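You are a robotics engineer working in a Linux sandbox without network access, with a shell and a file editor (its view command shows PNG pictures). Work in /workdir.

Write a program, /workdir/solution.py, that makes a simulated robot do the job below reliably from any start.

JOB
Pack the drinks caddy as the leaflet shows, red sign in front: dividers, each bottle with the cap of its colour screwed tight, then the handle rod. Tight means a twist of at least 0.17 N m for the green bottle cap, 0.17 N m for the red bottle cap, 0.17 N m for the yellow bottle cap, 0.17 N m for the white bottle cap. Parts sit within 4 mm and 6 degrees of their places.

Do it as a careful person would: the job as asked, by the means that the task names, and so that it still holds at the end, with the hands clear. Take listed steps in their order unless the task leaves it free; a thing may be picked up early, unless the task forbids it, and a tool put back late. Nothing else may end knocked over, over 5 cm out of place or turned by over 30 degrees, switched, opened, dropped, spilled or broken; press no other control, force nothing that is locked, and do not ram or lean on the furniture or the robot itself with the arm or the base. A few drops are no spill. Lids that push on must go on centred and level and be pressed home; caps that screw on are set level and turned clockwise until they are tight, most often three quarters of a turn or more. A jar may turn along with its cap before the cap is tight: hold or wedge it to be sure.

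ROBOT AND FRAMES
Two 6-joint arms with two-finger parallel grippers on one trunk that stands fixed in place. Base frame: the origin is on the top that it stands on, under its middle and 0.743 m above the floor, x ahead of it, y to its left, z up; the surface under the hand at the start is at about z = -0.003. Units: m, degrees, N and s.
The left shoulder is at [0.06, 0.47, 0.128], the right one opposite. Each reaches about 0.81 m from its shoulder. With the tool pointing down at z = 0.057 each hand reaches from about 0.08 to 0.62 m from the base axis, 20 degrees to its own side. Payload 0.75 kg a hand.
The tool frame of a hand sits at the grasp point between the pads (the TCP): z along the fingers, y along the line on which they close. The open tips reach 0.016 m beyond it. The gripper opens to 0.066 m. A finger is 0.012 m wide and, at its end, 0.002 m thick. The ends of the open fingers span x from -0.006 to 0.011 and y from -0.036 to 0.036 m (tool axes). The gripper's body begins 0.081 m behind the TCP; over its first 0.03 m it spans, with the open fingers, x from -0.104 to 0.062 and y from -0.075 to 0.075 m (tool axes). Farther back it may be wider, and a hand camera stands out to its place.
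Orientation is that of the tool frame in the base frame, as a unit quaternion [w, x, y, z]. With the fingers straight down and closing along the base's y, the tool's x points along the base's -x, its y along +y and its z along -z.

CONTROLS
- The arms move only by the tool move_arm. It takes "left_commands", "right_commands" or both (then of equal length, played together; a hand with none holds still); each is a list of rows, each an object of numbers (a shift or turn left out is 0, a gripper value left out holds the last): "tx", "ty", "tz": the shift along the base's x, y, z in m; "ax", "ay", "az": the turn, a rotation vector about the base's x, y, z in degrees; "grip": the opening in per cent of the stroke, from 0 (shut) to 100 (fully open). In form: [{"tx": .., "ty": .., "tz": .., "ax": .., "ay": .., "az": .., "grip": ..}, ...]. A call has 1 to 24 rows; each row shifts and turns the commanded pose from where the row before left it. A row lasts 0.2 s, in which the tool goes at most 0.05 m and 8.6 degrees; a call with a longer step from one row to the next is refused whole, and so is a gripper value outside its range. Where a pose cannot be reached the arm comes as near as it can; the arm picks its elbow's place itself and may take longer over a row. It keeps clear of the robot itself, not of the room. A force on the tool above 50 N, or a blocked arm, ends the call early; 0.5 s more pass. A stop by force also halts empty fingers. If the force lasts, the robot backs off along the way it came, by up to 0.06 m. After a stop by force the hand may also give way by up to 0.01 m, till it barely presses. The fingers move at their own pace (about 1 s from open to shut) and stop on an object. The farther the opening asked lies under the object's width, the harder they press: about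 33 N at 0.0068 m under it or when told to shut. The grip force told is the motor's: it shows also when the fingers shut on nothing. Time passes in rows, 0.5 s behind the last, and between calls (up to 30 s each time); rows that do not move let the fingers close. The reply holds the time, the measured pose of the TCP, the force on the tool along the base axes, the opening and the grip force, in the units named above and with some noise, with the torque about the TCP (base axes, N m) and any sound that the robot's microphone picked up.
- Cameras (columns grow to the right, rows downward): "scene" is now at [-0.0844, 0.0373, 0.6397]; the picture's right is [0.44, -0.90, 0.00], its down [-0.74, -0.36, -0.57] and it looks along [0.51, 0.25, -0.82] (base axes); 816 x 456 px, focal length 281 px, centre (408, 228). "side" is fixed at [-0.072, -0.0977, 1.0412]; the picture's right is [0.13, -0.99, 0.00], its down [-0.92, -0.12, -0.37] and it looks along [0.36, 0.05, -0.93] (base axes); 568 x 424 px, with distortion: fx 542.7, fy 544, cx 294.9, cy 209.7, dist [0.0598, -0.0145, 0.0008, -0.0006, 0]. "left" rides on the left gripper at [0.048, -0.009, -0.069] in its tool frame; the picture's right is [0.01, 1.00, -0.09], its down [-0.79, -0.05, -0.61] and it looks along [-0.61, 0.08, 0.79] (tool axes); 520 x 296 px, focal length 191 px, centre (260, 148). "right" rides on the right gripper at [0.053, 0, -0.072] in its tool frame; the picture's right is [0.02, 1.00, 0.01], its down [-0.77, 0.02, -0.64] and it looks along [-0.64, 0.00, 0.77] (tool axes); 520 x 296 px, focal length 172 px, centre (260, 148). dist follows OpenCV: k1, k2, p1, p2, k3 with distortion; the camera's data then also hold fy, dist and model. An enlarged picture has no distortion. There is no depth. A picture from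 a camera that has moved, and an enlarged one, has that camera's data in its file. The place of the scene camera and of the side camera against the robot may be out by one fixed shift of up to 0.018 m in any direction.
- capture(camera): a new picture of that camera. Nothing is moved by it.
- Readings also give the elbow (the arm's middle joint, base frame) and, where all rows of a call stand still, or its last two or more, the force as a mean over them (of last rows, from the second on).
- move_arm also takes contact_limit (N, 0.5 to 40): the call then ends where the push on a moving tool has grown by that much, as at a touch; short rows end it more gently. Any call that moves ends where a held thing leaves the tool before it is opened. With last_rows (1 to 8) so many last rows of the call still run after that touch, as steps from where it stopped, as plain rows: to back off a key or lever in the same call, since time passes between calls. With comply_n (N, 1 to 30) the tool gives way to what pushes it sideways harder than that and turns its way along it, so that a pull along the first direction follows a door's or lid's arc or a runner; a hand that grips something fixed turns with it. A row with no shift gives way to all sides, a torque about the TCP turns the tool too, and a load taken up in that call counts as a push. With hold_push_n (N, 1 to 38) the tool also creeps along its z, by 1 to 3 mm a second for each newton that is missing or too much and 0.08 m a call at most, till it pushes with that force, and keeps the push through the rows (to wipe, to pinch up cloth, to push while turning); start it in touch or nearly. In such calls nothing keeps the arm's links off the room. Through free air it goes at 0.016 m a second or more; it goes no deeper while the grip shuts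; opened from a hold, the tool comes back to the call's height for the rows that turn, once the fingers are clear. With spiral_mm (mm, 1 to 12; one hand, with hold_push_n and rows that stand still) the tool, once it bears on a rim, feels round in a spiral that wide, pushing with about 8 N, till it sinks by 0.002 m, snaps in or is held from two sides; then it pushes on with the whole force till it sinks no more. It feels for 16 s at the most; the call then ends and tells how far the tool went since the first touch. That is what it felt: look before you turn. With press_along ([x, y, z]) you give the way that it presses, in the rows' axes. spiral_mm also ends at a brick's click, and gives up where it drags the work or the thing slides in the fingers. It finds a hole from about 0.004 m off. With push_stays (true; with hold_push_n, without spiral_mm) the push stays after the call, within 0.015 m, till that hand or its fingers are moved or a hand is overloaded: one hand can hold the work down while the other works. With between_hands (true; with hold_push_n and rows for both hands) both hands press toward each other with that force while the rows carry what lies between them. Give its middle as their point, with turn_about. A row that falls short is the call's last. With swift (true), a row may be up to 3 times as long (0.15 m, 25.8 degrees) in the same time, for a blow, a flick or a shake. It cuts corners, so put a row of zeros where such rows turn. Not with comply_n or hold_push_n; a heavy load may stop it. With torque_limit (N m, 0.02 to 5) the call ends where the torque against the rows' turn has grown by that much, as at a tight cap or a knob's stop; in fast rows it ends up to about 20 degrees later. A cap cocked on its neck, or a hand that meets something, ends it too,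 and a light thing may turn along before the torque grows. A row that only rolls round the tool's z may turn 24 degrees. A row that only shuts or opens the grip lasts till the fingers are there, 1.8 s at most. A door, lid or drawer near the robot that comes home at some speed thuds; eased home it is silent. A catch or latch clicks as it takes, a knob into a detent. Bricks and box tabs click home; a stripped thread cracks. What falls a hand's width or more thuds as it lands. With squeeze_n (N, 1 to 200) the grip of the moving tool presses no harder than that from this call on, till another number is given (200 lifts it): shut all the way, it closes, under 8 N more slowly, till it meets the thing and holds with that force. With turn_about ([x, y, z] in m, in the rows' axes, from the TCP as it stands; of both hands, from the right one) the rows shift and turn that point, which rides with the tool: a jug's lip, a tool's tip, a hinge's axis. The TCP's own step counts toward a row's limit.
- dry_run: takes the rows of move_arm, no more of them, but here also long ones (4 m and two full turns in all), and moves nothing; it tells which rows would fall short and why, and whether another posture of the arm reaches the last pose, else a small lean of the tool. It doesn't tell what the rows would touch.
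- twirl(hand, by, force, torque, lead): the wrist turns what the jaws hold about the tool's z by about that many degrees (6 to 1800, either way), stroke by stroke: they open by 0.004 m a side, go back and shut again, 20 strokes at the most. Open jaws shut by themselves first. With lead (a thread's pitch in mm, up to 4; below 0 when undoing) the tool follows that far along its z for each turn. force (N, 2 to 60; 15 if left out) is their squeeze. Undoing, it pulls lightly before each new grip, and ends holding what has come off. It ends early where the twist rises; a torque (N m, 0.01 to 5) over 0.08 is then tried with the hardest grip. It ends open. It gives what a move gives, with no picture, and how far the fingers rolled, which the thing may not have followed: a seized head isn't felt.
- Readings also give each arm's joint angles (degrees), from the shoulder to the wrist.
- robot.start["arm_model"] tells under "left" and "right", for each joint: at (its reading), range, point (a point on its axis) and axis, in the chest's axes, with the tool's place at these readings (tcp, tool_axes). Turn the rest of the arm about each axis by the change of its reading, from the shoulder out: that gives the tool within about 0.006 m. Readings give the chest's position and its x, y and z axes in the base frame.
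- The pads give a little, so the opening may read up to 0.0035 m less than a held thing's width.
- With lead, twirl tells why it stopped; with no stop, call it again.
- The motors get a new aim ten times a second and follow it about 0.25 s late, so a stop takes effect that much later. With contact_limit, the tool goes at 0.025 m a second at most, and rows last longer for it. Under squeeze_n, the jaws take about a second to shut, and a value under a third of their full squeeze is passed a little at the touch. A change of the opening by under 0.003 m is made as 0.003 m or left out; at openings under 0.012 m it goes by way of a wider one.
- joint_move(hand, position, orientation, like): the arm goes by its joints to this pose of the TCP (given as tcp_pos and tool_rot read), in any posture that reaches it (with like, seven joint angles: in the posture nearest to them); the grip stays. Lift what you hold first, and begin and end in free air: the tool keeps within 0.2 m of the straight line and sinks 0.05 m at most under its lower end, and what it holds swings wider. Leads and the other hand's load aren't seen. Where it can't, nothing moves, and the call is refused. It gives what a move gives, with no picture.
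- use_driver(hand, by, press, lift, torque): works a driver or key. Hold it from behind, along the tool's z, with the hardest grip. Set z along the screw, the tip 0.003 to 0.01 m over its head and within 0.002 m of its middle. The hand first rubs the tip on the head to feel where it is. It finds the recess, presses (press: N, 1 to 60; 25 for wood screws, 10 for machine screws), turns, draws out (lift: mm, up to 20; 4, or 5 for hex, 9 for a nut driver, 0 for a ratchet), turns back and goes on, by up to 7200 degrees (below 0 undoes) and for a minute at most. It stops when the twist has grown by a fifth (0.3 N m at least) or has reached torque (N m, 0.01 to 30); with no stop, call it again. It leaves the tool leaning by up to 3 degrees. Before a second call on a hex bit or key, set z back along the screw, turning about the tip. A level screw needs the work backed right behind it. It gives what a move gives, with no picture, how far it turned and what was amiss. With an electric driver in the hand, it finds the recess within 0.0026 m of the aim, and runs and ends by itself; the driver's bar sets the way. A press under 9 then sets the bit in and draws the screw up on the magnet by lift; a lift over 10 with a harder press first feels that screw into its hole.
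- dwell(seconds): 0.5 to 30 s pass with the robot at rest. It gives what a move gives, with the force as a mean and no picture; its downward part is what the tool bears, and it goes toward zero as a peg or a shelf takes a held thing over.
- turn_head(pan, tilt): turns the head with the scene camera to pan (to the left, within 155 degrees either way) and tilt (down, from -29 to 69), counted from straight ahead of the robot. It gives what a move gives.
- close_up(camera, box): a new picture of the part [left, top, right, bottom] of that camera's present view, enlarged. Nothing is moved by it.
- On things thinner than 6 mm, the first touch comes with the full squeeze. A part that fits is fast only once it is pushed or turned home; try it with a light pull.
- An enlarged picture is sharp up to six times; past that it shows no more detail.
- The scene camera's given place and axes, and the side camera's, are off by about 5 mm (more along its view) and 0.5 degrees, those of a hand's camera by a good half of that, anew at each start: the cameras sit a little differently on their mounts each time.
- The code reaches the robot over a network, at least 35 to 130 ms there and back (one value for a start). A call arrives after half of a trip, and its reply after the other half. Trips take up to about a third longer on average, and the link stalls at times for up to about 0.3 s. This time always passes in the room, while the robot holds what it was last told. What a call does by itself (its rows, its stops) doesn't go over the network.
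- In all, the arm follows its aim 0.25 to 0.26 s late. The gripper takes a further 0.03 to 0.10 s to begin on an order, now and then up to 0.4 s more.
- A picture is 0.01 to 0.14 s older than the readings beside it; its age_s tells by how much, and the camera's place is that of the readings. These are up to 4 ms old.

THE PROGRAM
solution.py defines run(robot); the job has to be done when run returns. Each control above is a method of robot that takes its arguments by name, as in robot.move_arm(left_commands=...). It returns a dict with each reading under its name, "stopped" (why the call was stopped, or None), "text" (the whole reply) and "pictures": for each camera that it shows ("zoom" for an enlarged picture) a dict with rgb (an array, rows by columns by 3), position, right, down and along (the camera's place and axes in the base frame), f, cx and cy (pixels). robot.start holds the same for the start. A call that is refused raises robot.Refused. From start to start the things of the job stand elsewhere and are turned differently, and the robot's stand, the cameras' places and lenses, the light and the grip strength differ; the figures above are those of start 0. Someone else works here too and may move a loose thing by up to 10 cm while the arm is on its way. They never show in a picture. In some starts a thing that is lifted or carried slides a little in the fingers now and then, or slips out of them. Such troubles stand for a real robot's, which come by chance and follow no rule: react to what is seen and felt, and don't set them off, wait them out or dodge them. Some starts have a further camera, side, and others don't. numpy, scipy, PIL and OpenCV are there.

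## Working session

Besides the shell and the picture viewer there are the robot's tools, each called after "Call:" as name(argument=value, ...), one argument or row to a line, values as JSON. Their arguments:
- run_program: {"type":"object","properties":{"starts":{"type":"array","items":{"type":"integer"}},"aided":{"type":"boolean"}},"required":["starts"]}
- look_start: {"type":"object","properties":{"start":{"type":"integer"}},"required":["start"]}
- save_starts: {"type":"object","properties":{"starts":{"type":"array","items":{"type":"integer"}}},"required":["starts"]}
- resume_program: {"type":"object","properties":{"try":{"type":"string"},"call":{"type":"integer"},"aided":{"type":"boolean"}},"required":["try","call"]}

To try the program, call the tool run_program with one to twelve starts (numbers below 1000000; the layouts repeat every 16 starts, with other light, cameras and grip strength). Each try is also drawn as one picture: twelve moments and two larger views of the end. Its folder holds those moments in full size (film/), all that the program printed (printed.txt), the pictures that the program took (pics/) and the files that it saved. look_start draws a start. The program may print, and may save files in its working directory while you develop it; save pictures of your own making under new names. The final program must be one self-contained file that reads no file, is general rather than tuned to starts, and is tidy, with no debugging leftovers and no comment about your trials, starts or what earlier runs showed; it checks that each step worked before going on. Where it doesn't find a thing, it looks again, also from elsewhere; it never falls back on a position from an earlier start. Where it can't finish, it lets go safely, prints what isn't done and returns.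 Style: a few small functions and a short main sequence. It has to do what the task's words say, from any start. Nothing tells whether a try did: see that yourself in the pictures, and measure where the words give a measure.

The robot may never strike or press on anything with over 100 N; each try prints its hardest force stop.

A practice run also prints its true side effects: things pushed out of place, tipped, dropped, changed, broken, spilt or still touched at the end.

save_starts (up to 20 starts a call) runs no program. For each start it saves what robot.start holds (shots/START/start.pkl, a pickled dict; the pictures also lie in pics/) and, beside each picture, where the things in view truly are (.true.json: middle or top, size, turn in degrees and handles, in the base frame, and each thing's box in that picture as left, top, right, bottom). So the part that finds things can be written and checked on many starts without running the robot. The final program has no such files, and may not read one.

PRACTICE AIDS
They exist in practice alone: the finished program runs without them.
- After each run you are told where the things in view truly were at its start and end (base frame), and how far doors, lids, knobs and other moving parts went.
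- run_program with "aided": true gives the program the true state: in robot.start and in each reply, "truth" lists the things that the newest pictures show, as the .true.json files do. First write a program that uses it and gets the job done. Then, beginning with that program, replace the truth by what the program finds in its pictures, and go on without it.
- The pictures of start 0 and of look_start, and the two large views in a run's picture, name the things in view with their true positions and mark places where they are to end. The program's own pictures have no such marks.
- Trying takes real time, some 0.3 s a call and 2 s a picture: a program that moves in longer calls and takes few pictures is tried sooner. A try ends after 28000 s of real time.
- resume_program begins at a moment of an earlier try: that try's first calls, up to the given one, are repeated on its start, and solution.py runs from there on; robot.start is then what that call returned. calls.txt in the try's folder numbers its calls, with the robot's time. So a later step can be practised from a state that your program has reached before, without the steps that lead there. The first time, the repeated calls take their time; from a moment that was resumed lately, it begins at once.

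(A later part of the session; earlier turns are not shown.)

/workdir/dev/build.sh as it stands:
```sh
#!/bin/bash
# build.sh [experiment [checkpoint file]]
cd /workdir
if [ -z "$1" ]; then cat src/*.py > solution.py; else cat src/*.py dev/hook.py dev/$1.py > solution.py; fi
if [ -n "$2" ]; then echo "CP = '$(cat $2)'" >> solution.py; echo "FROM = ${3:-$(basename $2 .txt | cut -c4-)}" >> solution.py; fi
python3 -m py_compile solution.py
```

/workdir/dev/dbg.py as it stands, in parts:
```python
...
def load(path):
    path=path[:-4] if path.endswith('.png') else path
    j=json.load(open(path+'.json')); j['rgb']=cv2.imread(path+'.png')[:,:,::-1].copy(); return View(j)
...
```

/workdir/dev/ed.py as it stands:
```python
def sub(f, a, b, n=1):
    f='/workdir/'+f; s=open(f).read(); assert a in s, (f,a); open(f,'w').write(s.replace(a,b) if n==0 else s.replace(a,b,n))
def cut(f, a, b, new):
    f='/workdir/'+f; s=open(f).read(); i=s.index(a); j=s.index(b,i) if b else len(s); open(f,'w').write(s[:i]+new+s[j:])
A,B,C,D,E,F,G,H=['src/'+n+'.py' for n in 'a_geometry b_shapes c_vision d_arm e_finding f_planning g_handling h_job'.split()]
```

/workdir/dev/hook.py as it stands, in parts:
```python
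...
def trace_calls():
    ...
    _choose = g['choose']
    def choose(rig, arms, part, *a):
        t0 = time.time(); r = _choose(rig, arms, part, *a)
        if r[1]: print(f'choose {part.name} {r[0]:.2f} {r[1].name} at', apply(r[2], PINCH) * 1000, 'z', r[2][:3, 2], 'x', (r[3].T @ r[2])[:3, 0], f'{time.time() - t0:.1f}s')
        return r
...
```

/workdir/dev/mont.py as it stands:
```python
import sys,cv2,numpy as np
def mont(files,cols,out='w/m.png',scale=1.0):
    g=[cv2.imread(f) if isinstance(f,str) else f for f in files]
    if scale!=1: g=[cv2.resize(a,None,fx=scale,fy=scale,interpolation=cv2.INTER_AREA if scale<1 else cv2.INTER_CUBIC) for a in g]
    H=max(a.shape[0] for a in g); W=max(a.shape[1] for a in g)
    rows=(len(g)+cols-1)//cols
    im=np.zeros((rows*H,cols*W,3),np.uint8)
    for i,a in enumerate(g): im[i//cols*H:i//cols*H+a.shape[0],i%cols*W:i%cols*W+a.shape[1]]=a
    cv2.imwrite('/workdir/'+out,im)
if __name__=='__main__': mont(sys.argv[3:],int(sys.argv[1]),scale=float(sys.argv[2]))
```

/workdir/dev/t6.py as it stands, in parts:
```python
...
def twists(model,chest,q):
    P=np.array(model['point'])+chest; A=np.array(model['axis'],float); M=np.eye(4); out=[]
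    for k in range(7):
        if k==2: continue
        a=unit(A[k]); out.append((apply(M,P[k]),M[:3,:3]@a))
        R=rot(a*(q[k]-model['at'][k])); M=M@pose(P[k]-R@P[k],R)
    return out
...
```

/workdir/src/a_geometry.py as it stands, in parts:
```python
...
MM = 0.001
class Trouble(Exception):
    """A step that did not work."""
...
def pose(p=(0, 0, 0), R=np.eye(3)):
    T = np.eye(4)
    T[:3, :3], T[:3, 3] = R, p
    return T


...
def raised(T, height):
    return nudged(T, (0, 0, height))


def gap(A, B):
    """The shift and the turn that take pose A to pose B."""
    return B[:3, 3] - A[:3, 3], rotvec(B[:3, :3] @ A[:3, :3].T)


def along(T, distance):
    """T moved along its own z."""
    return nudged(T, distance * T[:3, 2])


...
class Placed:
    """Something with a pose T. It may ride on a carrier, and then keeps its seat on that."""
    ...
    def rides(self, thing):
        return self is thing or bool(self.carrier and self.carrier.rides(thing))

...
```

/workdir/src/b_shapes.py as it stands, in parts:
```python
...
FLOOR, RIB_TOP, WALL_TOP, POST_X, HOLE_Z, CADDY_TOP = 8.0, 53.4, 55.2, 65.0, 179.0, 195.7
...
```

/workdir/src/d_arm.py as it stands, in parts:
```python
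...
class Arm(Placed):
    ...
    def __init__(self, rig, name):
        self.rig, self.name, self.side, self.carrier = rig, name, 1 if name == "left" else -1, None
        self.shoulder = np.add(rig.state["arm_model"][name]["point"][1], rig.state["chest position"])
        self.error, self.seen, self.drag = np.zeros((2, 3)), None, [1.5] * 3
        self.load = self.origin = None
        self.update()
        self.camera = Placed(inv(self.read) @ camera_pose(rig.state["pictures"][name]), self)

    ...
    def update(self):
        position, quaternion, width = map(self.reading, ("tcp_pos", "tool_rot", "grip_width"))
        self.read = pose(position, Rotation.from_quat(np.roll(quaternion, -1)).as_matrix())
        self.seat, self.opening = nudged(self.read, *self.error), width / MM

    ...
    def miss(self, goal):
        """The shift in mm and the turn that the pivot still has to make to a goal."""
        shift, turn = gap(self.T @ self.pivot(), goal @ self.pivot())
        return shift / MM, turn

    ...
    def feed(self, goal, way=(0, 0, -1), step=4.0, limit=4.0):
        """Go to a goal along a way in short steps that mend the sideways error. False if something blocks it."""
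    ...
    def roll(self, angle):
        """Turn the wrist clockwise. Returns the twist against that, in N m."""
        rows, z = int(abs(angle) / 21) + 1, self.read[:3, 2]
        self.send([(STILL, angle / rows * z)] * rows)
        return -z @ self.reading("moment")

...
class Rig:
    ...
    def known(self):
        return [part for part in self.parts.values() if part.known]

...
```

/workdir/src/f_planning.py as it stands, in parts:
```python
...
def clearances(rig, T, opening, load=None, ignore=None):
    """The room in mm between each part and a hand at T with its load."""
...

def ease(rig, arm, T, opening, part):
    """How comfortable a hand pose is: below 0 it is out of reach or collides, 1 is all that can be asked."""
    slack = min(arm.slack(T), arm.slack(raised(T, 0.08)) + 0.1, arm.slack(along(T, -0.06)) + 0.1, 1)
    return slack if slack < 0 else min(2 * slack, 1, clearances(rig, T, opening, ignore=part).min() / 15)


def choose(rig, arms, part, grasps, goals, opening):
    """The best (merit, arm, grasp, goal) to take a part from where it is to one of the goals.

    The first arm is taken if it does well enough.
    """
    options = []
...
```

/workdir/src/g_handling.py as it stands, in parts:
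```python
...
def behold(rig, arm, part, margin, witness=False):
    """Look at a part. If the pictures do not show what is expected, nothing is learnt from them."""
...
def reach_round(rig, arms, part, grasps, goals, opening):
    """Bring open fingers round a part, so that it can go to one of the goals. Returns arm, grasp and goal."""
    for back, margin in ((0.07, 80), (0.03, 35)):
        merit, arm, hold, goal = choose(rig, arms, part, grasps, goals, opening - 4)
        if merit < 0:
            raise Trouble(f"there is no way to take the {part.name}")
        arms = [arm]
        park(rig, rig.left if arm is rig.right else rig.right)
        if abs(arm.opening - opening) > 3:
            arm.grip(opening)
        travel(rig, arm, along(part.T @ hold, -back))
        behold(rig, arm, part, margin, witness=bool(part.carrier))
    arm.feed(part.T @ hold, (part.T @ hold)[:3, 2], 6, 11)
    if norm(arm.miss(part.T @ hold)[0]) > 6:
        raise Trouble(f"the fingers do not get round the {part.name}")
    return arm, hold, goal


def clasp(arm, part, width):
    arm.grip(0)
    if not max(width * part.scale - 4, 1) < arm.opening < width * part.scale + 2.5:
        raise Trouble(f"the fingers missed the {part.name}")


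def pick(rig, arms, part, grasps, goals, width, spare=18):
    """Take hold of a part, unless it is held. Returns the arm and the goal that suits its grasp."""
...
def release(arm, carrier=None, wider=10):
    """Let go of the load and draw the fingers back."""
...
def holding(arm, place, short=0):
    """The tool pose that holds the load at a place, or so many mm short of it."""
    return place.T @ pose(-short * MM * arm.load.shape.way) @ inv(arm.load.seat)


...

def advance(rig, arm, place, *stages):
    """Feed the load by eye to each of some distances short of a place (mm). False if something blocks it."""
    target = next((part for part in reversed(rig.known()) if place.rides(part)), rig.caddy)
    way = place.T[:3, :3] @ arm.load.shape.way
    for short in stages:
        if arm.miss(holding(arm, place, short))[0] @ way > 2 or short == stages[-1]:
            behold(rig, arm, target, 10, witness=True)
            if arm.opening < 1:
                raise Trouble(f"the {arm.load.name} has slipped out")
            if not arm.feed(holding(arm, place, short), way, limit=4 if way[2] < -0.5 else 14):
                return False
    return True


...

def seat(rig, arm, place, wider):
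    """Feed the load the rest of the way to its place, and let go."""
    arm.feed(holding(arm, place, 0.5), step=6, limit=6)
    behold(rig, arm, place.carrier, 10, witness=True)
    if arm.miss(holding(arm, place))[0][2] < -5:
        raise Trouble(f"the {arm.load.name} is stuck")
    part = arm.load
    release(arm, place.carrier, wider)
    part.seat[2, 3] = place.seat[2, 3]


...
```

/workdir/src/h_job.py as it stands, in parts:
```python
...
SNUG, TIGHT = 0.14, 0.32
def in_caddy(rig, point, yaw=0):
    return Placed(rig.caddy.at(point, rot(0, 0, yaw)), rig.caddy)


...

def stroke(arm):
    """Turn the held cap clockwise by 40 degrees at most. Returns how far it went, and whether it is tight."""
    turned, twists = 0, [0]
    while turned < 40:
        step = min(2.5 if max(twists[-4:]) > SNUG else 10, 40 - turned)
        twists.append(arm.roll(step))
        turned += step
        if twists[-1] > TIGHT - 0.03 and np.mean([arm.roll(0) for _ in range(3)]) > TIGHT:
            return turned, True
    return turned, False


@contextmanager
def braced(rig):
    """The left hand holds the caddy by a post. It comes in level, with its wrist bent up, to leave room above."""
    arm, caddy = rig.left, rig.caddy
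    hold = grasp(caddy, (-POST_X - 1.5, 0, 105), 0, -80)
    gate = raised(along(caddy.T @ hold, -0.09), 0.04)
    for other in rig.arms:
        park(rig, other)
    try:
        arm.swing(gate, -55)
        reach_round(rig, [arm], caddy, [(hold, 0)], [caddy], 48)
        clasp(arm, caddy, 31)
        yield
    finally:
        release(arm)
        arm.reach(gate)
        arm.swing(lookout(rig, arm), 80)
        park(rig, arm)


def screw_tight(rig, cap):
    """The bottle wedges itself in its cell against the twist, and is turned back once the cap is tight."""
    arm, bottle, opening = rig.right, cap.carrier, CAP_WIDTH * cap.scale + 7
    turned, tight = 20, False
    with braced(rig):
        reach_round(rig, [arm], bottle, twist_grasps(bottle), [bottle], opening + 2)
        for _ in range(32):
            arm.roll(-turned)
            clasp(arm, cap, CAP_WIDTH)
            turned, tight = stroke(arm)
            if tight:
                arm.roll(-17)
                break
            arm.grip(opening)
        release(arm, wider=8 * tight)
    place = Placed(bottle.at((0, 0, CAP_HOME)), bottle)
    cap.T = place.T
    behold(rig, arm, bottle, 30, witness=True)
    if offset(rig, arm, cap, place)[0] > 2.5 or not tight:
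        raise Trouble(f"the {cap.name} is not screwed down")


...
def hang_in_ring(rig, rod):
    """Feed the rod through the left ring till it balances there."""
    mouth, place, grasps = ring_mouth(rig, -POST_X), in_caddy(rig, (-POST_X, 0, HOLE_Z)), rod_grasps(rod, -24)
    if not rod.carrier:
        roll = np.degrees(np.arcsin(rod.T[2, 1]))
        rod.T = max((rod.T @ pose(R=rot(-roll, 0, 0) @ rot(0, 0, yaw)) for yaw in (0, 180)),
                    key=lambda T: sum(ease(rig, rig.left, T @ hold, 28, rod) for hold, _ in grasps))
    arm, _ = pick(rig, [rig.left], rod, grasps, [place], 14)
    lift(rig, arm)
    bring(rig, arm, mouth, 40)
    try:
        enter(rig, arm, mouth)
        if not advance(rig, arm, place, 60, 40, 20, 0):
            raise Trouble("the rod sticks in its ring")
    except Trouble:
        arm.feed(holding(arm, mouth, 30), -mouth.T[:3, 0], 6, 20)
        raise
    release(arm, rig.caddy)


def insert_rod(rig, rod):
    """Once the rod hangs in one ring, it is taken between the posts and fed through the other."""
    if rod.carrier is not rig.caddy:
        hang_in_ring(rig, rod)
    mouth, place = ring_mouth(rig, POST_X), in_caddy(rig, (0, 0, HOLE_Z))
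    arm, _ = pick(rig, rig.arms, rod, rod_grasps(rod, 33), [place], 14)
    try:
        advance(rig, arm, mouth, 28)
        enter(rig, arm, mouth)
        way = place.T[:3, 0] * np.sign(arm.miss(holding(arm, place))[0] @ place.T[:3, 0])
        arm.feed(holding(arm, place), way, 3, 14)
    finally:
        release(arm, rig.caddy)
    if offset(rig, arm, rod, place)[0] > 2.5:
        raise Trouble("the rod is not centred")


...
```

```bash
cd /workdir; sed 's/  */ /g' runs/029_start4/log.txt | cut -c1-260 | head -75
```

```text
choose rod 0.71 left at [-22.24 0. 0.93] z [ 0.17 0. -0.98] x [-0.02 0.99 -0.16] 0.0s
#1674 v1 look left rod 0.91 corr [-0.57 -7.99 2.32] [-2.02 -0.79 0.19] 1s
choose rod 0.76 left at [-22.24 0. 0.93] z [ 0.17 0. -0.98] x [-0.02 0.99 -0.16] 0.0s
#1677 v2 look left rod 0.91 corr [0.86 0.73 0.43] [ 0.25 -0.34 0.33] 1s
 #1682 feed True 2.4,-1.9,-20.4 F-0.3 | 0.7,-1.3,-16.3 F2.9 | 0.2,-1.0,-10.6 F3.3 | 1.1,-0.2,-5.4 F3.5 | 0.4,0.5,2.4 F1.8 turn [ 0.03 -0.21 -0.3 ]
grip 29.5
Trouble: the fingers missed the rod.
#1689 v3 caddy [183.16 -38.27 7.06] -88.9 moved [ 0.03 0.33 -0.06] [ 0.03 -0.02 0.09] ([0.179, -0.048, 0.087], -89.0)
choose rod 0.71 left at [-22.24 0. 0.93] z [ 0.17 0. -0.98] x [-0.02 0.99 -0.16] 0.0s
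#1694 v4 look left rod 0.89 corr [-3.42 -3.87 0.49] [ 1.9 -0.2 -0.69] 1s
choose rod 0.76 left at [-22.24 0. 0.93] z [ 0.17 0. -0.98] x [-0.02 0.99 -0.16] 0.0s
#1697 v5 look left rod 0.91 corr [1.04 2.17 0.54] [ 0.17 -0.36 0.38] 0s
 #1702 feed True 2.2,-0.7,-20.8 F0.7 | -1.9,2.6,-17.8 F3.8 | 0.6,1.2,-11.6 F3.3 | 0.3,1.0,-5.5 F3.9 | -0.0,0.4,1.1 F4.0 turn [-0.26 -0.28 0.04]
grip 28.5
Trouble: the fingers missed the rod.
 #1705 MOVED rod 2 3 0 2 0
#1709 v6 caddy [183.25 -38.26 7.14] -88.9 moved [0.09 0.01 0.08] [ 0. -0.07 0.02] ([0.179, -0.048, 0.087], -89.0)
choose rod 0.71 left at [-22.24 0. 0.93] z [ 0.17 0. -0.98] x [-0.02 0.99 -0.16] 0.0s
#1714 v7 look left rod 0.91 corr [-2.9 -1.73 -0.65] [-2.3 0.18 -1.4 ] 1s
choose rod 0.76 left at [-22.24 0. 0.93] z [ 0.17 0. -0.98] x [-0.02 0.99 -0.16] 0.0s
#1717 v8 look left rod 0.91 corr [ 1.94 1.4 -0.9 ] [ 0.52 -0.4 0.34] 1s
 #1722 feed True 2.1,1.4,-23.0 F3.3 | 2.0,0.2,-17.1 F3.1 | 0.9,0.6,-11.5 F2.4 | 1.1,0.8,-4.7 F2.5 | -0.4,1.1,0.5 F3.6 turn [ 0.24 0.12 -0.15]
grip 28.3
Trouble: the fingers missed the rod.
#1729 v9 caddy [183.12 -38.28 7.37] -88.9 moved [-0.13 -0.02 0.23] [-0.02 0.02 -0.02] ([0.179, -0.048, 0.087], -89.0)
choose rod 0.74 left at [-22.24 0. 0.93] z [ 0.34 0. -0.94] x [-0.01 0.94 -0.33] 0.0s
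#1734 v10 look left rod 0.91 corr [ 0.9 2.14 -0.36] [-1.72 1.13 -0.43] 1s
choose rod 0.76 left at [-22.24 0. 0.93] z [ 0.17 0. -0.98] x [-0.02 0.99 -0.16] 0.0s
#1737 v11 look left rod 0.91 corr [ 0.95 -1.99 0.98] [-0.34 -0.58 0.2 ] 1s
 #1743 feed True 1.4,1.8,-31.1 F3.3 | 1.8,0.4,-24.1 F2.5 | 1.7,-1.3,-18.6 F2.3 | 0.6,0.1,-12.1 F3.6 | 1.8,-0.4,-6.0 F3.1 | -0.4,1.0,-0.2 F3.1 turn [-0.1 -0.19 0.15]
grip 28.5
Trouble: the fingers missed the rod.
#1751 v12 caddy [183.14 -38.06 7.1 ] -88.8 moved [ 0.02 0.22 -0.27] [0.11 0.06 0.07] ([0.179, -0.048, 0.087], -89.0)
choose rod 0.67 left at [-22.24 0. 0.93] z [ 0.17 0. -0.98] x [-0.02 0.99 -0.16] 0.0s
#1756 v13 look left rod 0.92 corr [ 1.37 -0.99 1.27] [-1.02 1.33 -0.19] 1s
choose rod 0.80 left at [-22.24 0. 0.93] z [ 0.34 0. -0.94] x [-0.02 0.94 -0.33] 0.0s
#1759 v14 look left rod 0.83 corr [ 0.34 -1.86 1.2 ] [ 0.25 -0.41 0.29] 1s
 #1765 feed True -13.4,4.0,-23.5 F2.4 | -8.3,2.4,-18.5 F2.5 | -7.2,1.8,-14.8 F1.8 | -4.3,0.2,-11.1 F3.0 | -2.7,0.1,-5.1 F3.2 | -0.4,-0.6,0.0 F3.7 turn [-0.15 -0.15 -0.18]
grip 12.6
#1771 v16 look left caddy 0.73 load 0.87 est [-194.01 1.75 160.74 1.01] true [-196.99 2.44 162. 1. ] tilt 8 corr [-0.98 12.61 -2.81] [2.97 0.28 1.22] 2s
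 #1781 feed True 3.3,-32.1,2.6 F-5.8 | 1.1,-29.5,0.1 F-4.9 | 2.1,-28.5,-0.4 F4.2 | 0.8,-25.6,-0.9 F4.7 | 0.4,-21.1,-0.3 F6.2 | 0.1,-15.9,-0.6 F5.5 | 0.2,-13.1,1.5 F6.2 | 0.2,-8.6,-0.5 F5.6 | 0.7,-4.3,1.2 F4.8 | -0.5,0.1,-0.9 F5.9 turn [0.15 0.06 0.05]
#1783 v18 look left caddy 0.74 load 0.83 est [-155.09 2.3 165.75 0.15] true [-159.98 2.79 167. 0. ] tilt 8 corr [ 1.91 -1.4 -0.83] [ 0.23 0.35 -0.06] 1s
 #1785 feed True -0.5,-4.5,0.4 F6.1 | -1.6,0.3,-0.1 F5.9 turn [ 0.09 0.03 -0.18]
#1787 v20 look left caddy 0.74 load 0.83 est [-145.88 1.49 165.75 0.14] true [-150.99 1.64 167. 0. ] tilt 8 corr [ 0.02 -0.59 0.02] [ 0.15 0.23 -0.1 ] 1s
 #1791 feed True 1.2,-9.7,2.0 F5.8 | 0.0,-4.8,-0.8 F3.7 | -0.4,-1.8,-0.3 F5.7 | -0.0,3.5,-0.5 F5.6 turn [-0.07 0.04 -0. ]
#1793 v22 look left caddy 0.75 load 0.80 est [-129.6 0.24 166.23 0.21] true [-134. 1.34 167. 0. ] tilt 8 corr [ 0.58 -0.24 -0.42] [ 0.14 -0.13 0.16] 1s
#1795 v24 look left caddy 0.75 load 0.81 est [-130.12 0.34 166.2 0.21] true [-134.01 0.34 167. 0. ] tilt 8 corr [ 0.11 -0.05 0.06] [ 0.03 0.02 -0.04] 2s
 #1798 feed True -0.1,-7.6,-0.1 F3.8 | -0.1,-4.1,0.4 F5.9 | -0.1,-0.2,-0.2 F6.0 turn [-0.06 -0.14 -0.07]
#1800 v26 look left caddy 0.76 load 0.80 est [-122.86 0.15 166.27 -0.11] true [-125.02 0.18 167. 0. ] tilt 8 corr [ 0.16 0.57 -0.32] [-0.07 0.09 -0.15] 1s
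 #1806 feed True 0.9,-17.3,-0.4 F5.2 | 0.6,-14.2,-0.2 F5.3 | 0.0,-11.3,-0.8 F7.2 | -0.3,-7.7,0.3 F6.0 | 0.1,-3.4,0.5 F5.5 | -0.5,1.1,0.0 F4.8 turn [-0.04 0.3 0.19]
#1808 v28 look left caddy 0.77 load 0.77 est [-100.43 1.07 165.85 0.08] true [-100.98 1.76 167. 0. ] tilt 8 corr [ 0.38 -0.01 -0.33] [0.16 0.09 0.19] 1s
 #1813 feed True -0.9,-16.2,-0.0 F6.5 | -0.1,-11.6,0.6 F5.8 | 0.5,-7.0,-0.4 F6.3 | -0.3,-3.6,-0.1 F6.4 | 0.4,0.0,-0.6 F6.2 turn [ 0.13 0.07 -0.12]
#1815 v30 look left caddy 0.77 load 0.78 est [-80.67 -0.06 165.97 -0.09] true [-81.01 0.41 167. 0. ] tilt 8 corr [ 0.43 0.47 -0.35] [-0.12 0.05 -0.3 ] 1s
 #1820 feed True 0.9,-16.3,0.3 F6.5 | 0.3,-12.9,-0.0 F5.5 | -0.7,-8.8,-0.4 F6.1 | -0.0,-4.1,0.2 F7.0 | 0.1,-0.4,0.7 F6.7 turn [-0.36 0.06 -0.15]
 #1821 MOVED rod 0 0 0 0 -6
choose rod 0.67 left at [30.57 0. 0.93] z [ 0.34 0. -0.94] x [-0.02 0.94 -0.33] 0.0s
#1829 v32 look left rod 0.81 corr [-0.25 0.68 -1. ] [-0.07 0.09 -0.32] 2s
choose rod 0.68 left at [30.57 0. 0.93] z [ 0.34 0. -0.94] x [-0.02 0.94 -0.33] 0.0s
#1832 v34 look left rod 0.85 corr [ 0.18 0.4 -0.3 ] [-0.05 -0.04 0.24] 2s
 #1838 feed True 1.5,-9.8,-21.2 F0.6 | 1.9,-6.2,-17.8 F2.1 | 0.2,-4.0,-9.9 F1.0 | -1.2,-2.0,-6.2 F1.2 | -0.6,0.9,-2.1 F2.4 | -1.6,0.9,1.8 F1.5 turn [0.17 0.16 0.08]
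grip 12.3
#1841 v36 look left caddy 0.72 load 0.84 est [-59.97 0.2 165.83 0.86] true [-60. 0. 167. 1.] tilt 3 corr [0.57 0.22 0.83] [0.01 0.04 0.16] 1s
 #1845 feed True -1.4,-6.4,1.7 F-3.4 | -0.1,-3.9,0.5 F0.2 | -0.3,-1.8,0.6 F8.8 | -0.7,1.2,0.6 F8.8 turn [ 0.07 -0.24 0.08]
#1847 v38 look left caddy 0.69 load 0.83 est [-51.13 0.35 165.27 0.21] true [-52. 0. 166. 1.] tilt 1 corr [0.19 0.1 0.08] [ 0.12 -0.13 0.1 ] 1s
 #1851 feed True -0.5,-11.3,0.6 F8.2 | -0.2,-7.1,0.7 F9.6 | -0.2,-2.9,0.5 F9.8 | 0.4,0.7,0.3 F6.5 turn [0.07 0. 0.11]
#1853 v40 look left caddy 0.74 load 0.76 est [-35.78 -0.39 165.65 -0.09] true [-37. 0. 166. 0.] tilt 1 corr [-0.18 0. -0.19] [-0.13 -0.4 -0.19] 2s
 #1856 feed True 0.9,-5.2,0.3 F9.3 | 1.1,-1.3,0.2 F7.7 | 0.4,1.5,0.7 F9.0 turn [-0.17 -0.32 0.11]
#1858 v42 look left caddy 0.74 load 0.81 est [-24.62 0.1 166.43 -0.04] true [-25. 0. 166. 0.] tilt 2 corr [ 0.32 -0.07 0.16] [0.46 0.21 0.02] 1s
 #1860 MOVED caddy 2 -5 0 -1 0
 #1861 feed True -0.1,-6.2,-1.2 F1.6 | -0.7,-4.2,-1.1 F10.9 | -0.2,-0.2,0.3 F11.0 turn [-0.14 0.04 -0.09]
#1863 v44 look left caddy 0.73 load 0.79 est [-14.62 0.16 167.43 0.32] true [-15. 0. 166. 0.] tilt 2 corr [ 0.51 -0.27 0.25] [ 0.6 0.12 -0.24] 1s
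 #1864 MOVED caddy 0 -4 0 0 0
 #1868 feed True -0.0,-7.6,0.5 F-4.2 | 0.3,-6.0,-0.5 F-1.5 | 0.6,-5.5,-0.5 F9.7 | 0.0,-1.9,0.0 F10.5 | -0.2,0.4,0.2 F10.6 turn [-0.05 -0.33 0. ]
#1873 v46 look left rod 0.77 corr [-0.12 -1.95 -1.2 ] [0.36 0.34 0.21] 2s
Trouble: the rod is not centred.
```

```bash
cd /workdir; cd runs/029_start4; python3 ../../dev/mont.py 2 0.8 v002* v014* v017* v018* v021* v022* v043* v044*
```

```text
(no output)
```

View /workdir/w/m.png

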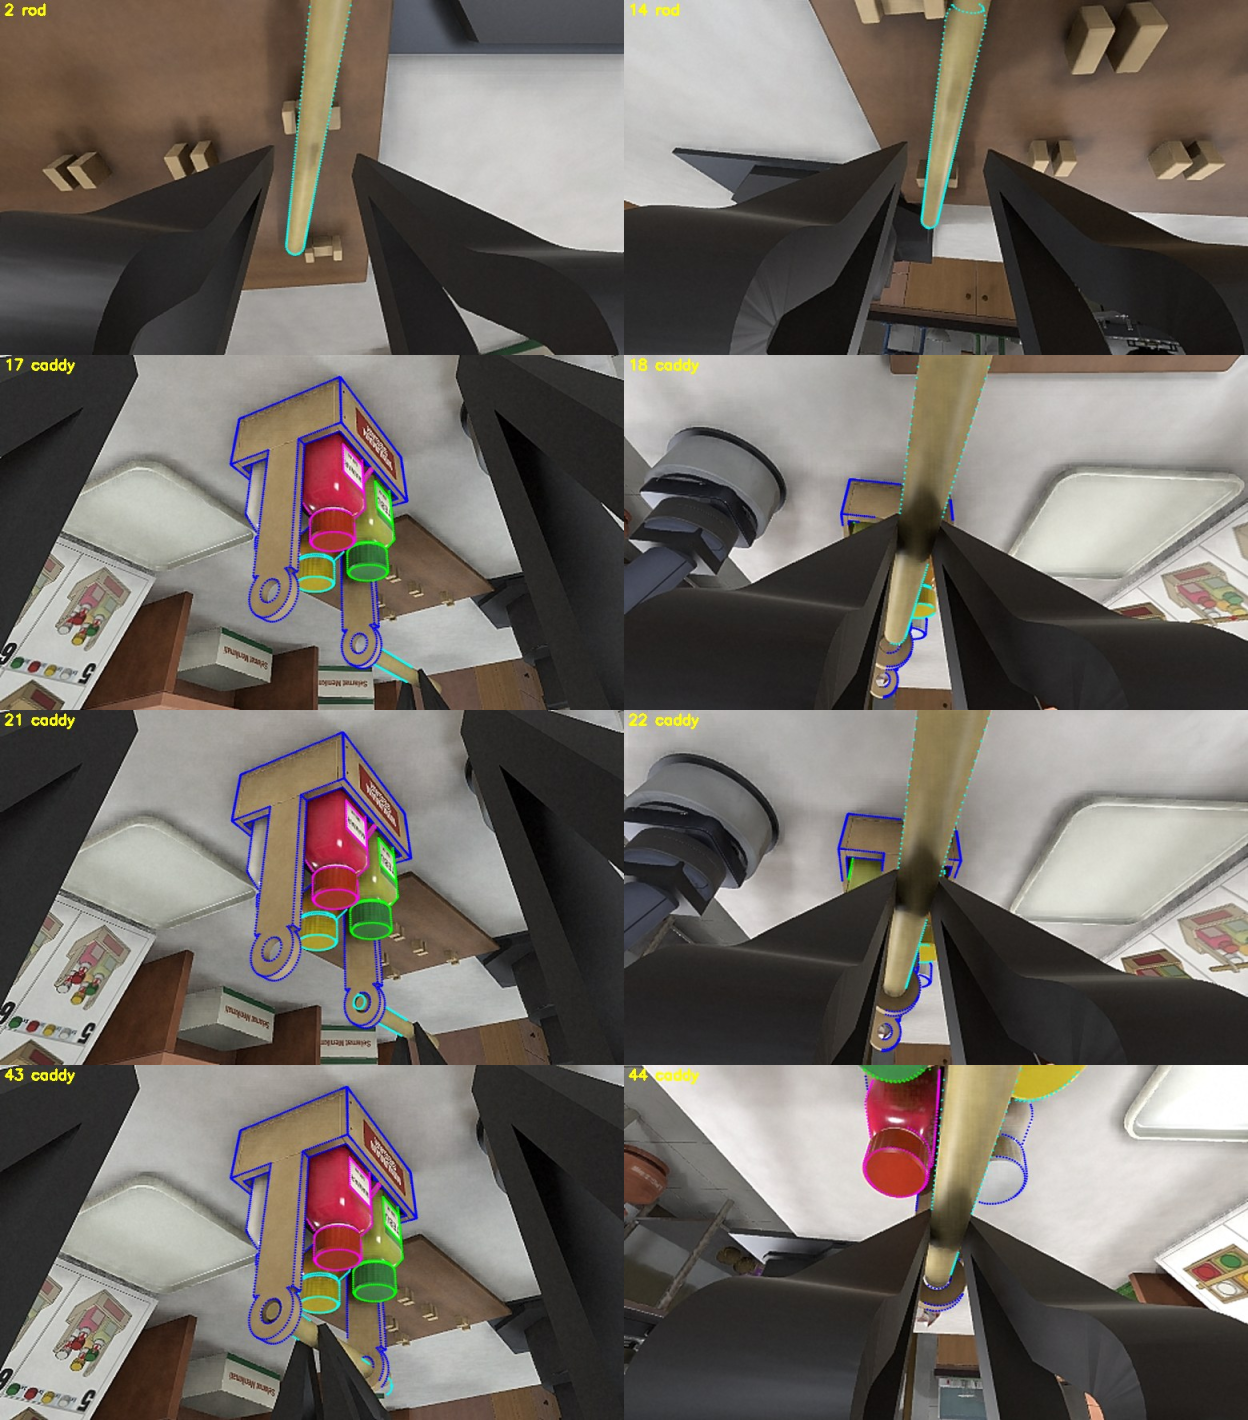

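```bash
cd /workdir; cat > /tmp/e.py <<'E'
exec(open('/workdir/dev/ed.py').read())
cut(G,'def advance(','def seat(','''def shortfall(arm, place):
    """How far the load still has to go along its way to a place (mm), and that way."""
    way = place.T[:3, :3] @ arm.load.shape.way
    return arm.miss(holding(arm, place))[0] @ way, way


def advance(rig, arm, place, *stages):
    """Feed the load by eye to each of some distances short of a place (mm). False if something blocks it."""
    target = next((part for part in reversed(rig.known()) if place.rides(part)), rig.caddy)
    for short in stages:
        distance, way = shortfall(arm, place)
        if distance > short + 2 or short == stages[-1]:
            behold(rig, arm, target, 10, witness=True)
            if arm.opening < 1:
                raise Trouble(f"the {arm.load.name} has slipped out")
            if not arm.feed(holding(arm, place, short), way, limit=4 if way[2] < -0.5 else 14):
                return False
    return True


def goes_in(rig, arm, place, *stages):
    """Advance, and see whether the load has got there or has pushed the caddy along."""
    free = advance(rig, arm, place, *stages)
    behold(rig, arm, rig.caddy, 10, witness=True)
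    return free and shortfall(arm, place)[0] < stages[-1] + 4


def withdraw(arm, place, short):
    arm.feed(holding(arm, place, short), -shortfall(arm, place)[1], 8, 20)


def enter(rig, arm, mouth, asides=(0, 0, 0, 0)):
    """Feed the load through a mouth. Where it meets the rim, draw it back and try again a little aside (mm)."""
    for aside in asides:
        if goes_in(rig, arm, Placed(pose((0, aside * MM, 0)), mouth), 15, 5, -9):
            return
        withdraw(arm, mouth, 20)
    raise Trouble(f"the {arm.load.name} does not go in")


''')
sub(G,'''    if arm.miss(holding(arm, place))[0][2] < -5:''','''    if shortfall(arm, place)[0] > 5:''')
sub(G,'''> 6:
        raise Trouble(f"the fingers do not''','''> 6:
        arm.failures.append(part.T @ hold)
        raise Trouble(f"the fingers do not''')
sub(G,'''2.5:
        raise Trouble(f"the fingers missed''','''2.5:
        arm.failures.append(arm.T)
        raise Trouble(f"the fingers missed''')
sub(D,'''self.error, self.seen, self.drag = np.zeros((2, 3)), None, [1.5] * 3''','''self.error, self.seen, self.drag, self.failures = np.zeros((2, 3)), None, [1.5] * 3, []''')
cut(F,'def ease(','def choose(','''def ease(rig, arm, T, opening, part):
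    """How comfortable a hand pose is: below 0 it is out of reach or collides, 1 is all that can be asked.

    Each grip that has failed there halves it.
    """
    slack = min(arm.slack(T), arm.slack(raised(T, 0.08)) + 0.1, arm.slack(along(T, -0.06)) + 0.1, 1)
    failures = sum(norm(shift) < 0.01 and norm(turn) < 35 for shift, turn in (gap(F, T) for F in arm.failures))
    return slack if slack < 0 else min(2 * slack, 1, clearances(rig, T, opening, ignore=part).min() / 15) / 2 ** failures


''')
sub(H,'''        if not advance(rig, arm, place, 60, 40, 20, 0):''','''        if not all(goes_in(rig, arm, place, short) for short in (62, 42, 21, 0)):''')
sub(H,'''        arm.feed(holding(arm, mouth, 30), -mouth.T[:3, 0], 6, 20)
''','''        withdraw(arm, mouth, 30)
''')
sub(H,'''in_caddy(rig, (0, 0, HOLE_Z))
    arm, _ = pick(rig, rig.arms, rod''','''in_caddy(rig, (0, 0, HOLE_Z - 1))
    arm, _ = pick(rig, rig.arms, rod''')
cut(H,'''        way = place.T[:3, 0] * np.sign''','''    finally:
        release(arm, rig.caddy)''','''        for _ in range(5):
            distance, way = shortfall(arm, place)
            if abs(distance) > 1.2:
                arm.feed(holding(arm, place), np.sign(distance) * way, 3, 14)
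                behold(rig, arm, rig.caddy, 10, witness=True)
''')
cut(H,'def stroke(','@contextmanager','''def stroke(arm, twists):
    """Turn the held cap clockwise by 40 degrees at most, noting the twists. Returns how far it went, and whether it is tight."""
    turned = 0
    while turned < 40:
        step = min(2.5 if max(twists[-4:]) > SNUG or max(twists[-16:]) > 1.5 * SNUG else 10, 40 - turned)
        twists.append(arm.roll(step))
        turned += step
        if twists[-1] > TIGHT - 0.03 and np.mean([arm.roll(0) for _ in range(3)]) > TIGHT:
            return turned, True
    return turned, False


''')
sub(H,'turned, tight = 20, False','turned, tight, twists = 20, False, [0]')
sub(H,'stroke(arm)\n','stroke(arm, twists)\n')
E
python3 /tmp/e.py; dev/build.sh e10; (OMP_NUM_THREADS=1 python3 dev/mock.py 4 & OMP_NUM_THREADS=1 python3 dev/mock.py 1; wait); dev/build.sh e10 runs/026_start4/cp_19.txt
python3 - <<'E'
import json,glob,numpy as np
for n in range(16):
    T={}
    for f in glob.glob(f'/workdir/shots/{n}/pics/*.true.json'):
        d=json.load(open(f)); d=d if isinstance(d,list) else d['things']; T.update({t['name']:t for t in d})
    b,r=T.get('divider board'),T.get('handle rod')
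    if not b or not r: print(n); continue
    a=np.radians(b['yaw']); d=np.subtract(r['centre'],b['centre'])*1000
    print(n,round(d[0]*np.cos(a)+d[1]*np.sin(a)),round(-d[0]*np.sin(a)+d[1]*np.cos(a)),round(d[2]),r['yaw']-b['yaw'],r['size'][0],end=' | ')
E
```

```text
4 calls 1065 {('right', None, 'yellow cap'): (2.6, 674)} []
1 calls 1030 {('left', None, 'caddy'): (3.3, 989)} []
0 0 106 15 180.0 0.17 | 1 -1 112 16 -180.0 0.178 | 2 1 106 14 180.0 0.169 | 3 -1 112 16 180.0 0.179 | 4 -24 93 11 -12.0 0.156 | 5 -1 97 14 180.0 0.154 | 6 -1 107 15 180.0 0.17 | 7 -1 100 14 -180.0 0.158 | 8 1 100 14 0.0 0.159 | 9 0 105 15 -180.0 0.167 | 10 0 97 14 180.0 0.155 | 11 1 104 14 -180.0 0.165 | 12 -1 100 14 -180.0 0.158 | 13 0 100 14 180.0 0.16 | 14 0 107 15 180.0 0.17 | 15 -1 109 15 0.0 0.172 | 
```

Call:
resume_program(
  try="026_start4",
  call=1670,
  aided=true,
)

```text
start 4: the program ran to its end; ended at 1834 s after 160 calls; force stops 0; side effects: none; picture: runs/030_start4/film.png
truly, at the start (base frame, m): drinks caddy middle [0.233, -0.001, 0.087], turned -91.0 degrees; long pale divider middle [0.252, 0.296, 0.036], turned -174.0 degrees; short dark divider middle [0.258, 0.23, 0.036], turned 99.0 degrees; cane juice bottle middle [0.393, -0.082, 0.058], turned 5.0 degrees; rose drink bottle middle [0.454, -0.054, 0.058], turned 38.0 degrees; turmeric drink bottle middle [0.484, 0.011, 0.058], turned -94.0 degrees; coconut milk bottle middle [0.389, 0.022, 0.058], turned -129.0 degrees; handle rod middle [0.221, 0.353, 0.019], turned -6.0 degrees; green bottle cap middle [0.201, 0.137, 0.013], turned -11.0 degrees; red bottle cap middle [0.33, 0.201, 0.013], turned -7.0 degrees; yellow bottle cap middle [0.29, 0.168, 0.013], turned -68.0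 degrees; white bottle cap middle [0.248, 0.151, 0.013], turned 42.0 degrees; divider board middle [0.255, 0.263, 0.008], turned 6.0 degrees; bottle tray middle [0.425, -0.018, 0.002], turned -85.0 degrees; packed snack box middle [0.616, 0.276, 0.228], turned -68.0 degrees; packed snack box middle [0.627, 0.278, 0.17], turned -71.0 degrees
truly, at the end (base frame, m): drinks caddy middle [0.182, -0.06, 0.087], turned -90.0 degrees; long pale divider middle [0.181, -0.06, 0.033], turned 90.0 degrees; short dark divider middle [0.181, -0.06, 0.033], turned -1.0 degrees; cane juice bottle middle [0.157, -0.03, 0.06], turned 90.0 degrees; rose drink bottle middle [0.156, -0.09, 0.06], turned -90.0 degrees; turmeric drink bottle middle [0.206, -0.031, 0.06], turned -90.0 degrees; coconut milk bottle middle [0.207, -0.089, 0.06], turned -92.0 degrees; handle rod middle [0.182, -0.06, 0.161], turned 90.0 degrees; green bottle cap middle [0.157, -0.03, 0.113], turned 24.0 degrees; red bottle cap middle [0.156, -0.09, 0.113], turned -175.0 degrees; yellow bottle cap middle [0.206, -0.031, 0.113], turned -173.0 degrees; white bottle cap middle [0.207, -0.089, 0.113], turned -75.0 degrees; divider board middle [0.254, 0.266, 0.008], turned 6.0 degrees; red checked towel middle [0.167, -0.678, 0.018], its own corners [[0.256, -0.615, 0.006], [0.197, -0.699, -0.004], [0.084, -0.775, -0.004], [0.194, -0.621, 0.015]], 20% lying open
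```

```bash
cd /workdir; python3 dev/brief.py runs/030_start4/log.txt; sed 's/  */ /g' runs/030_start4/log.txt | cut -c1-200 | tail -22; dev/build.sh e10
```

```text
chl0.71 v1:.91 chl0.76 v2:.92 g28.5 <Trouble: the fingers missed the rod.> <#1689 v3 caddy [183 -38 7] -88 moved [ 0 0 -0] [ 0 -0 0] ([0.179, -0.048, 0.087], -89.0)> chl0.64 v4:.90 chl0.82 v5:.82 g12.6 v7:.73/.87!3,-2,-1,0t8 v9:.74/.83!4,-1,-1,0t8 v11:.74/.82!4,-0,-2,0t8 v13:.75/.79!4,-1,-1,-0t8 v15:.75/.79!5,-1,-1,-0t8 v17:.76/.74!6,-0,-2,0t8 v19:.76/.74!6,-0,-2,0t8 v21:.77/.77!4,-0,-1,-0t7 v23:.77/.78!2,-0,-1,-0t7 v25:.76/.80!-0,1,-2,-0t8 v27:.76/.80!0,1,-2,-0t8 v29:.77/.82!-0,1,-1,0t7 chl0.77 v31:.81 chl0.74 v33:.84 g12.6 v35:.69/.84!1,0,-1,0t13 v37:.71/.80!0,0,-1,-0t15 v39:.75/.77!1,-0,-1,0t15 v41:.75/.83!1,-0,1,1t15 v43:.74/.81!1,0,1,0t16 <#1810 caddy 2 -6 0 0 0> v45:.73/.77!0,0,0,0t17 v47:.74/.78!-0,-1,1,1t18 <#1816 caddy 1 -6 0 -1 0> v49:.73/.78!-1,-0,1,1t19 v51:.80 DONE est [ -0.3 0.2 165.4 0.1] true [ 0. 0. 166. 0.] tilt 18 170s |20 1823
 #1782 feed True -0.6,-9.6,-19.8 F0.6 | -0.3,-5.3,-16.9 F3.2 | -0.4,-4.4,-9.0 F1.9 | -0.7,-1.3,-4.6 F1.7 | -1.3,0.2,0.1 F2.5 turn [0.01 0.2 0.18]
grip 12.6
#1785 v35 look left caddy 0.69 load 0.84 est [-58.15 0.2 165.07 0.06] true [-59.01 0.03 166. 0. ] tilt 13 corr [0.28 0.15 0.68] [-0.26 0.03 0.2 ] 1s
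 #1789 feed True -1.0,-5.2,1.8 F-4.5 | 0.4,-2.2,0.5 F-1.5 | 0.2,-1.6,1.6 F8.9 | -0.2,1.1,1.9 F8.4 turn [-0.41 0.03 -0.12]
#1791 v37 look left caddy 0.71 load 0.80 est [-50.52 -0.09 165. -0.1 ] true [-51.01 -0.11 166. 0. ] tilt 15 corr [0.31 0.18 0.3 ] [0.51 0.15 0.12] 2s
 #1794 feed True 0.8,-9.8,0.1 F5.2 | 0.1,-6.3,0.6 F8.1 | 0.3,-0.6,-0.6 F8.6 turn [ 0.09 -0.1 0.03]
#1796 v39 look left caddy 0.75 load 0.77 est [-37. -0.48 166.38 0.02] true [-38.01 -0.34 167. 0. ] tilt 15 corr [-0.16 -0.12 -0.5 ] [-0.13 -0.48 -0.13] 1s
 #1799 feed True 0.8,-7.4,0.7 F8.5 | 2.0,-3.3,-0.5 F8.0 | 0.2,2.0,0.1 F9.2 turn [ 0.03 -0.16 0.03]
#1801 v41 look left caddy 0.75 load 0.83 est [-24.13 0.01 166.57 -0.21] true [-25. 0.44 166. -1. ] tilt 15 corr [ 0.04 -0.15 0.39] [ 0.36 0.05 -0.1 ] 1s
 #1804 feed True -0.1,-7.3,0.1 F5.9 | -0.3,-4.5,-1.5 F7.3 | 0.0,0.1,-0.1 F10.7 turn [ 0.33 0.12 -0.12]
#1806 v43 look left caddy 0.74 load 0.81 est [-13.14 0.24 166.65 0.04] true [-14. 0.24 166. 0. ] tilt 16 corr [ 0.78 -0.21 -0.09] [ 0.34 0.24 -0.42] 1s
 #1810 MOVED caddy 2 -6 0 0 0
 #1810 feed True -0.5,-7.8,-1.2 F-0.1 | -0.2,-6.1,-1.6 F3.2 | -0.2,-3.3,-0.5 F9.9 | -1.2,-0.2,-0.9 F11.6 turn [ 0.36 -0.16 -0.11]
#1812 v45 look left caddy 0.73 load 0.77 est [ -4.92 0.41 166.24 0.35] true [ -5. 0.09 166. 0. ] tilt 17 corr [ 0.51 0.79 -0.42] [0.19 0.3 0.67] 2s
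 #1813 feed True -1.0,0.4,-0.2 F-0.3 turn [-0.22 -0.11 -0.28]
#1815 v47 look left caddy 0.74 load 0.78 est [ -1.21 -0.12 166.97 0.56] true [ -0.98 1.02 166. 0. ] tilt 18 corr [-0.06 -0.83 0.43] [ 1.08 -0.46 0.46] 2s
 #1816 MOVED caddy 1 -6 0 -1 0
 #1816 feed True -0.1,3.5,-0.7 F-4.8 turn [-0.14 0.19 0.06]
#1818 v49 look left caddy 0.73 load 0.78 est [ -0.58 -0.25 166.88 0.64] true [ 0. 0. 166. 0.] tilt 19 corr [-0.15 -0.19 -0.18] [-0.01 -0.13 -0.05] 2s
#1823 v51 look left rod 0.80 corr [-0.53 -1.99 -0.16] [-0.17 0.19 -0.32] 2s
DONE est [ -0.38 0.23 165.42 0.12] true [ 0. 0. 166. 0.] tilt 18 170s
CHECKPOINT 20 1823 time 1823.8
```

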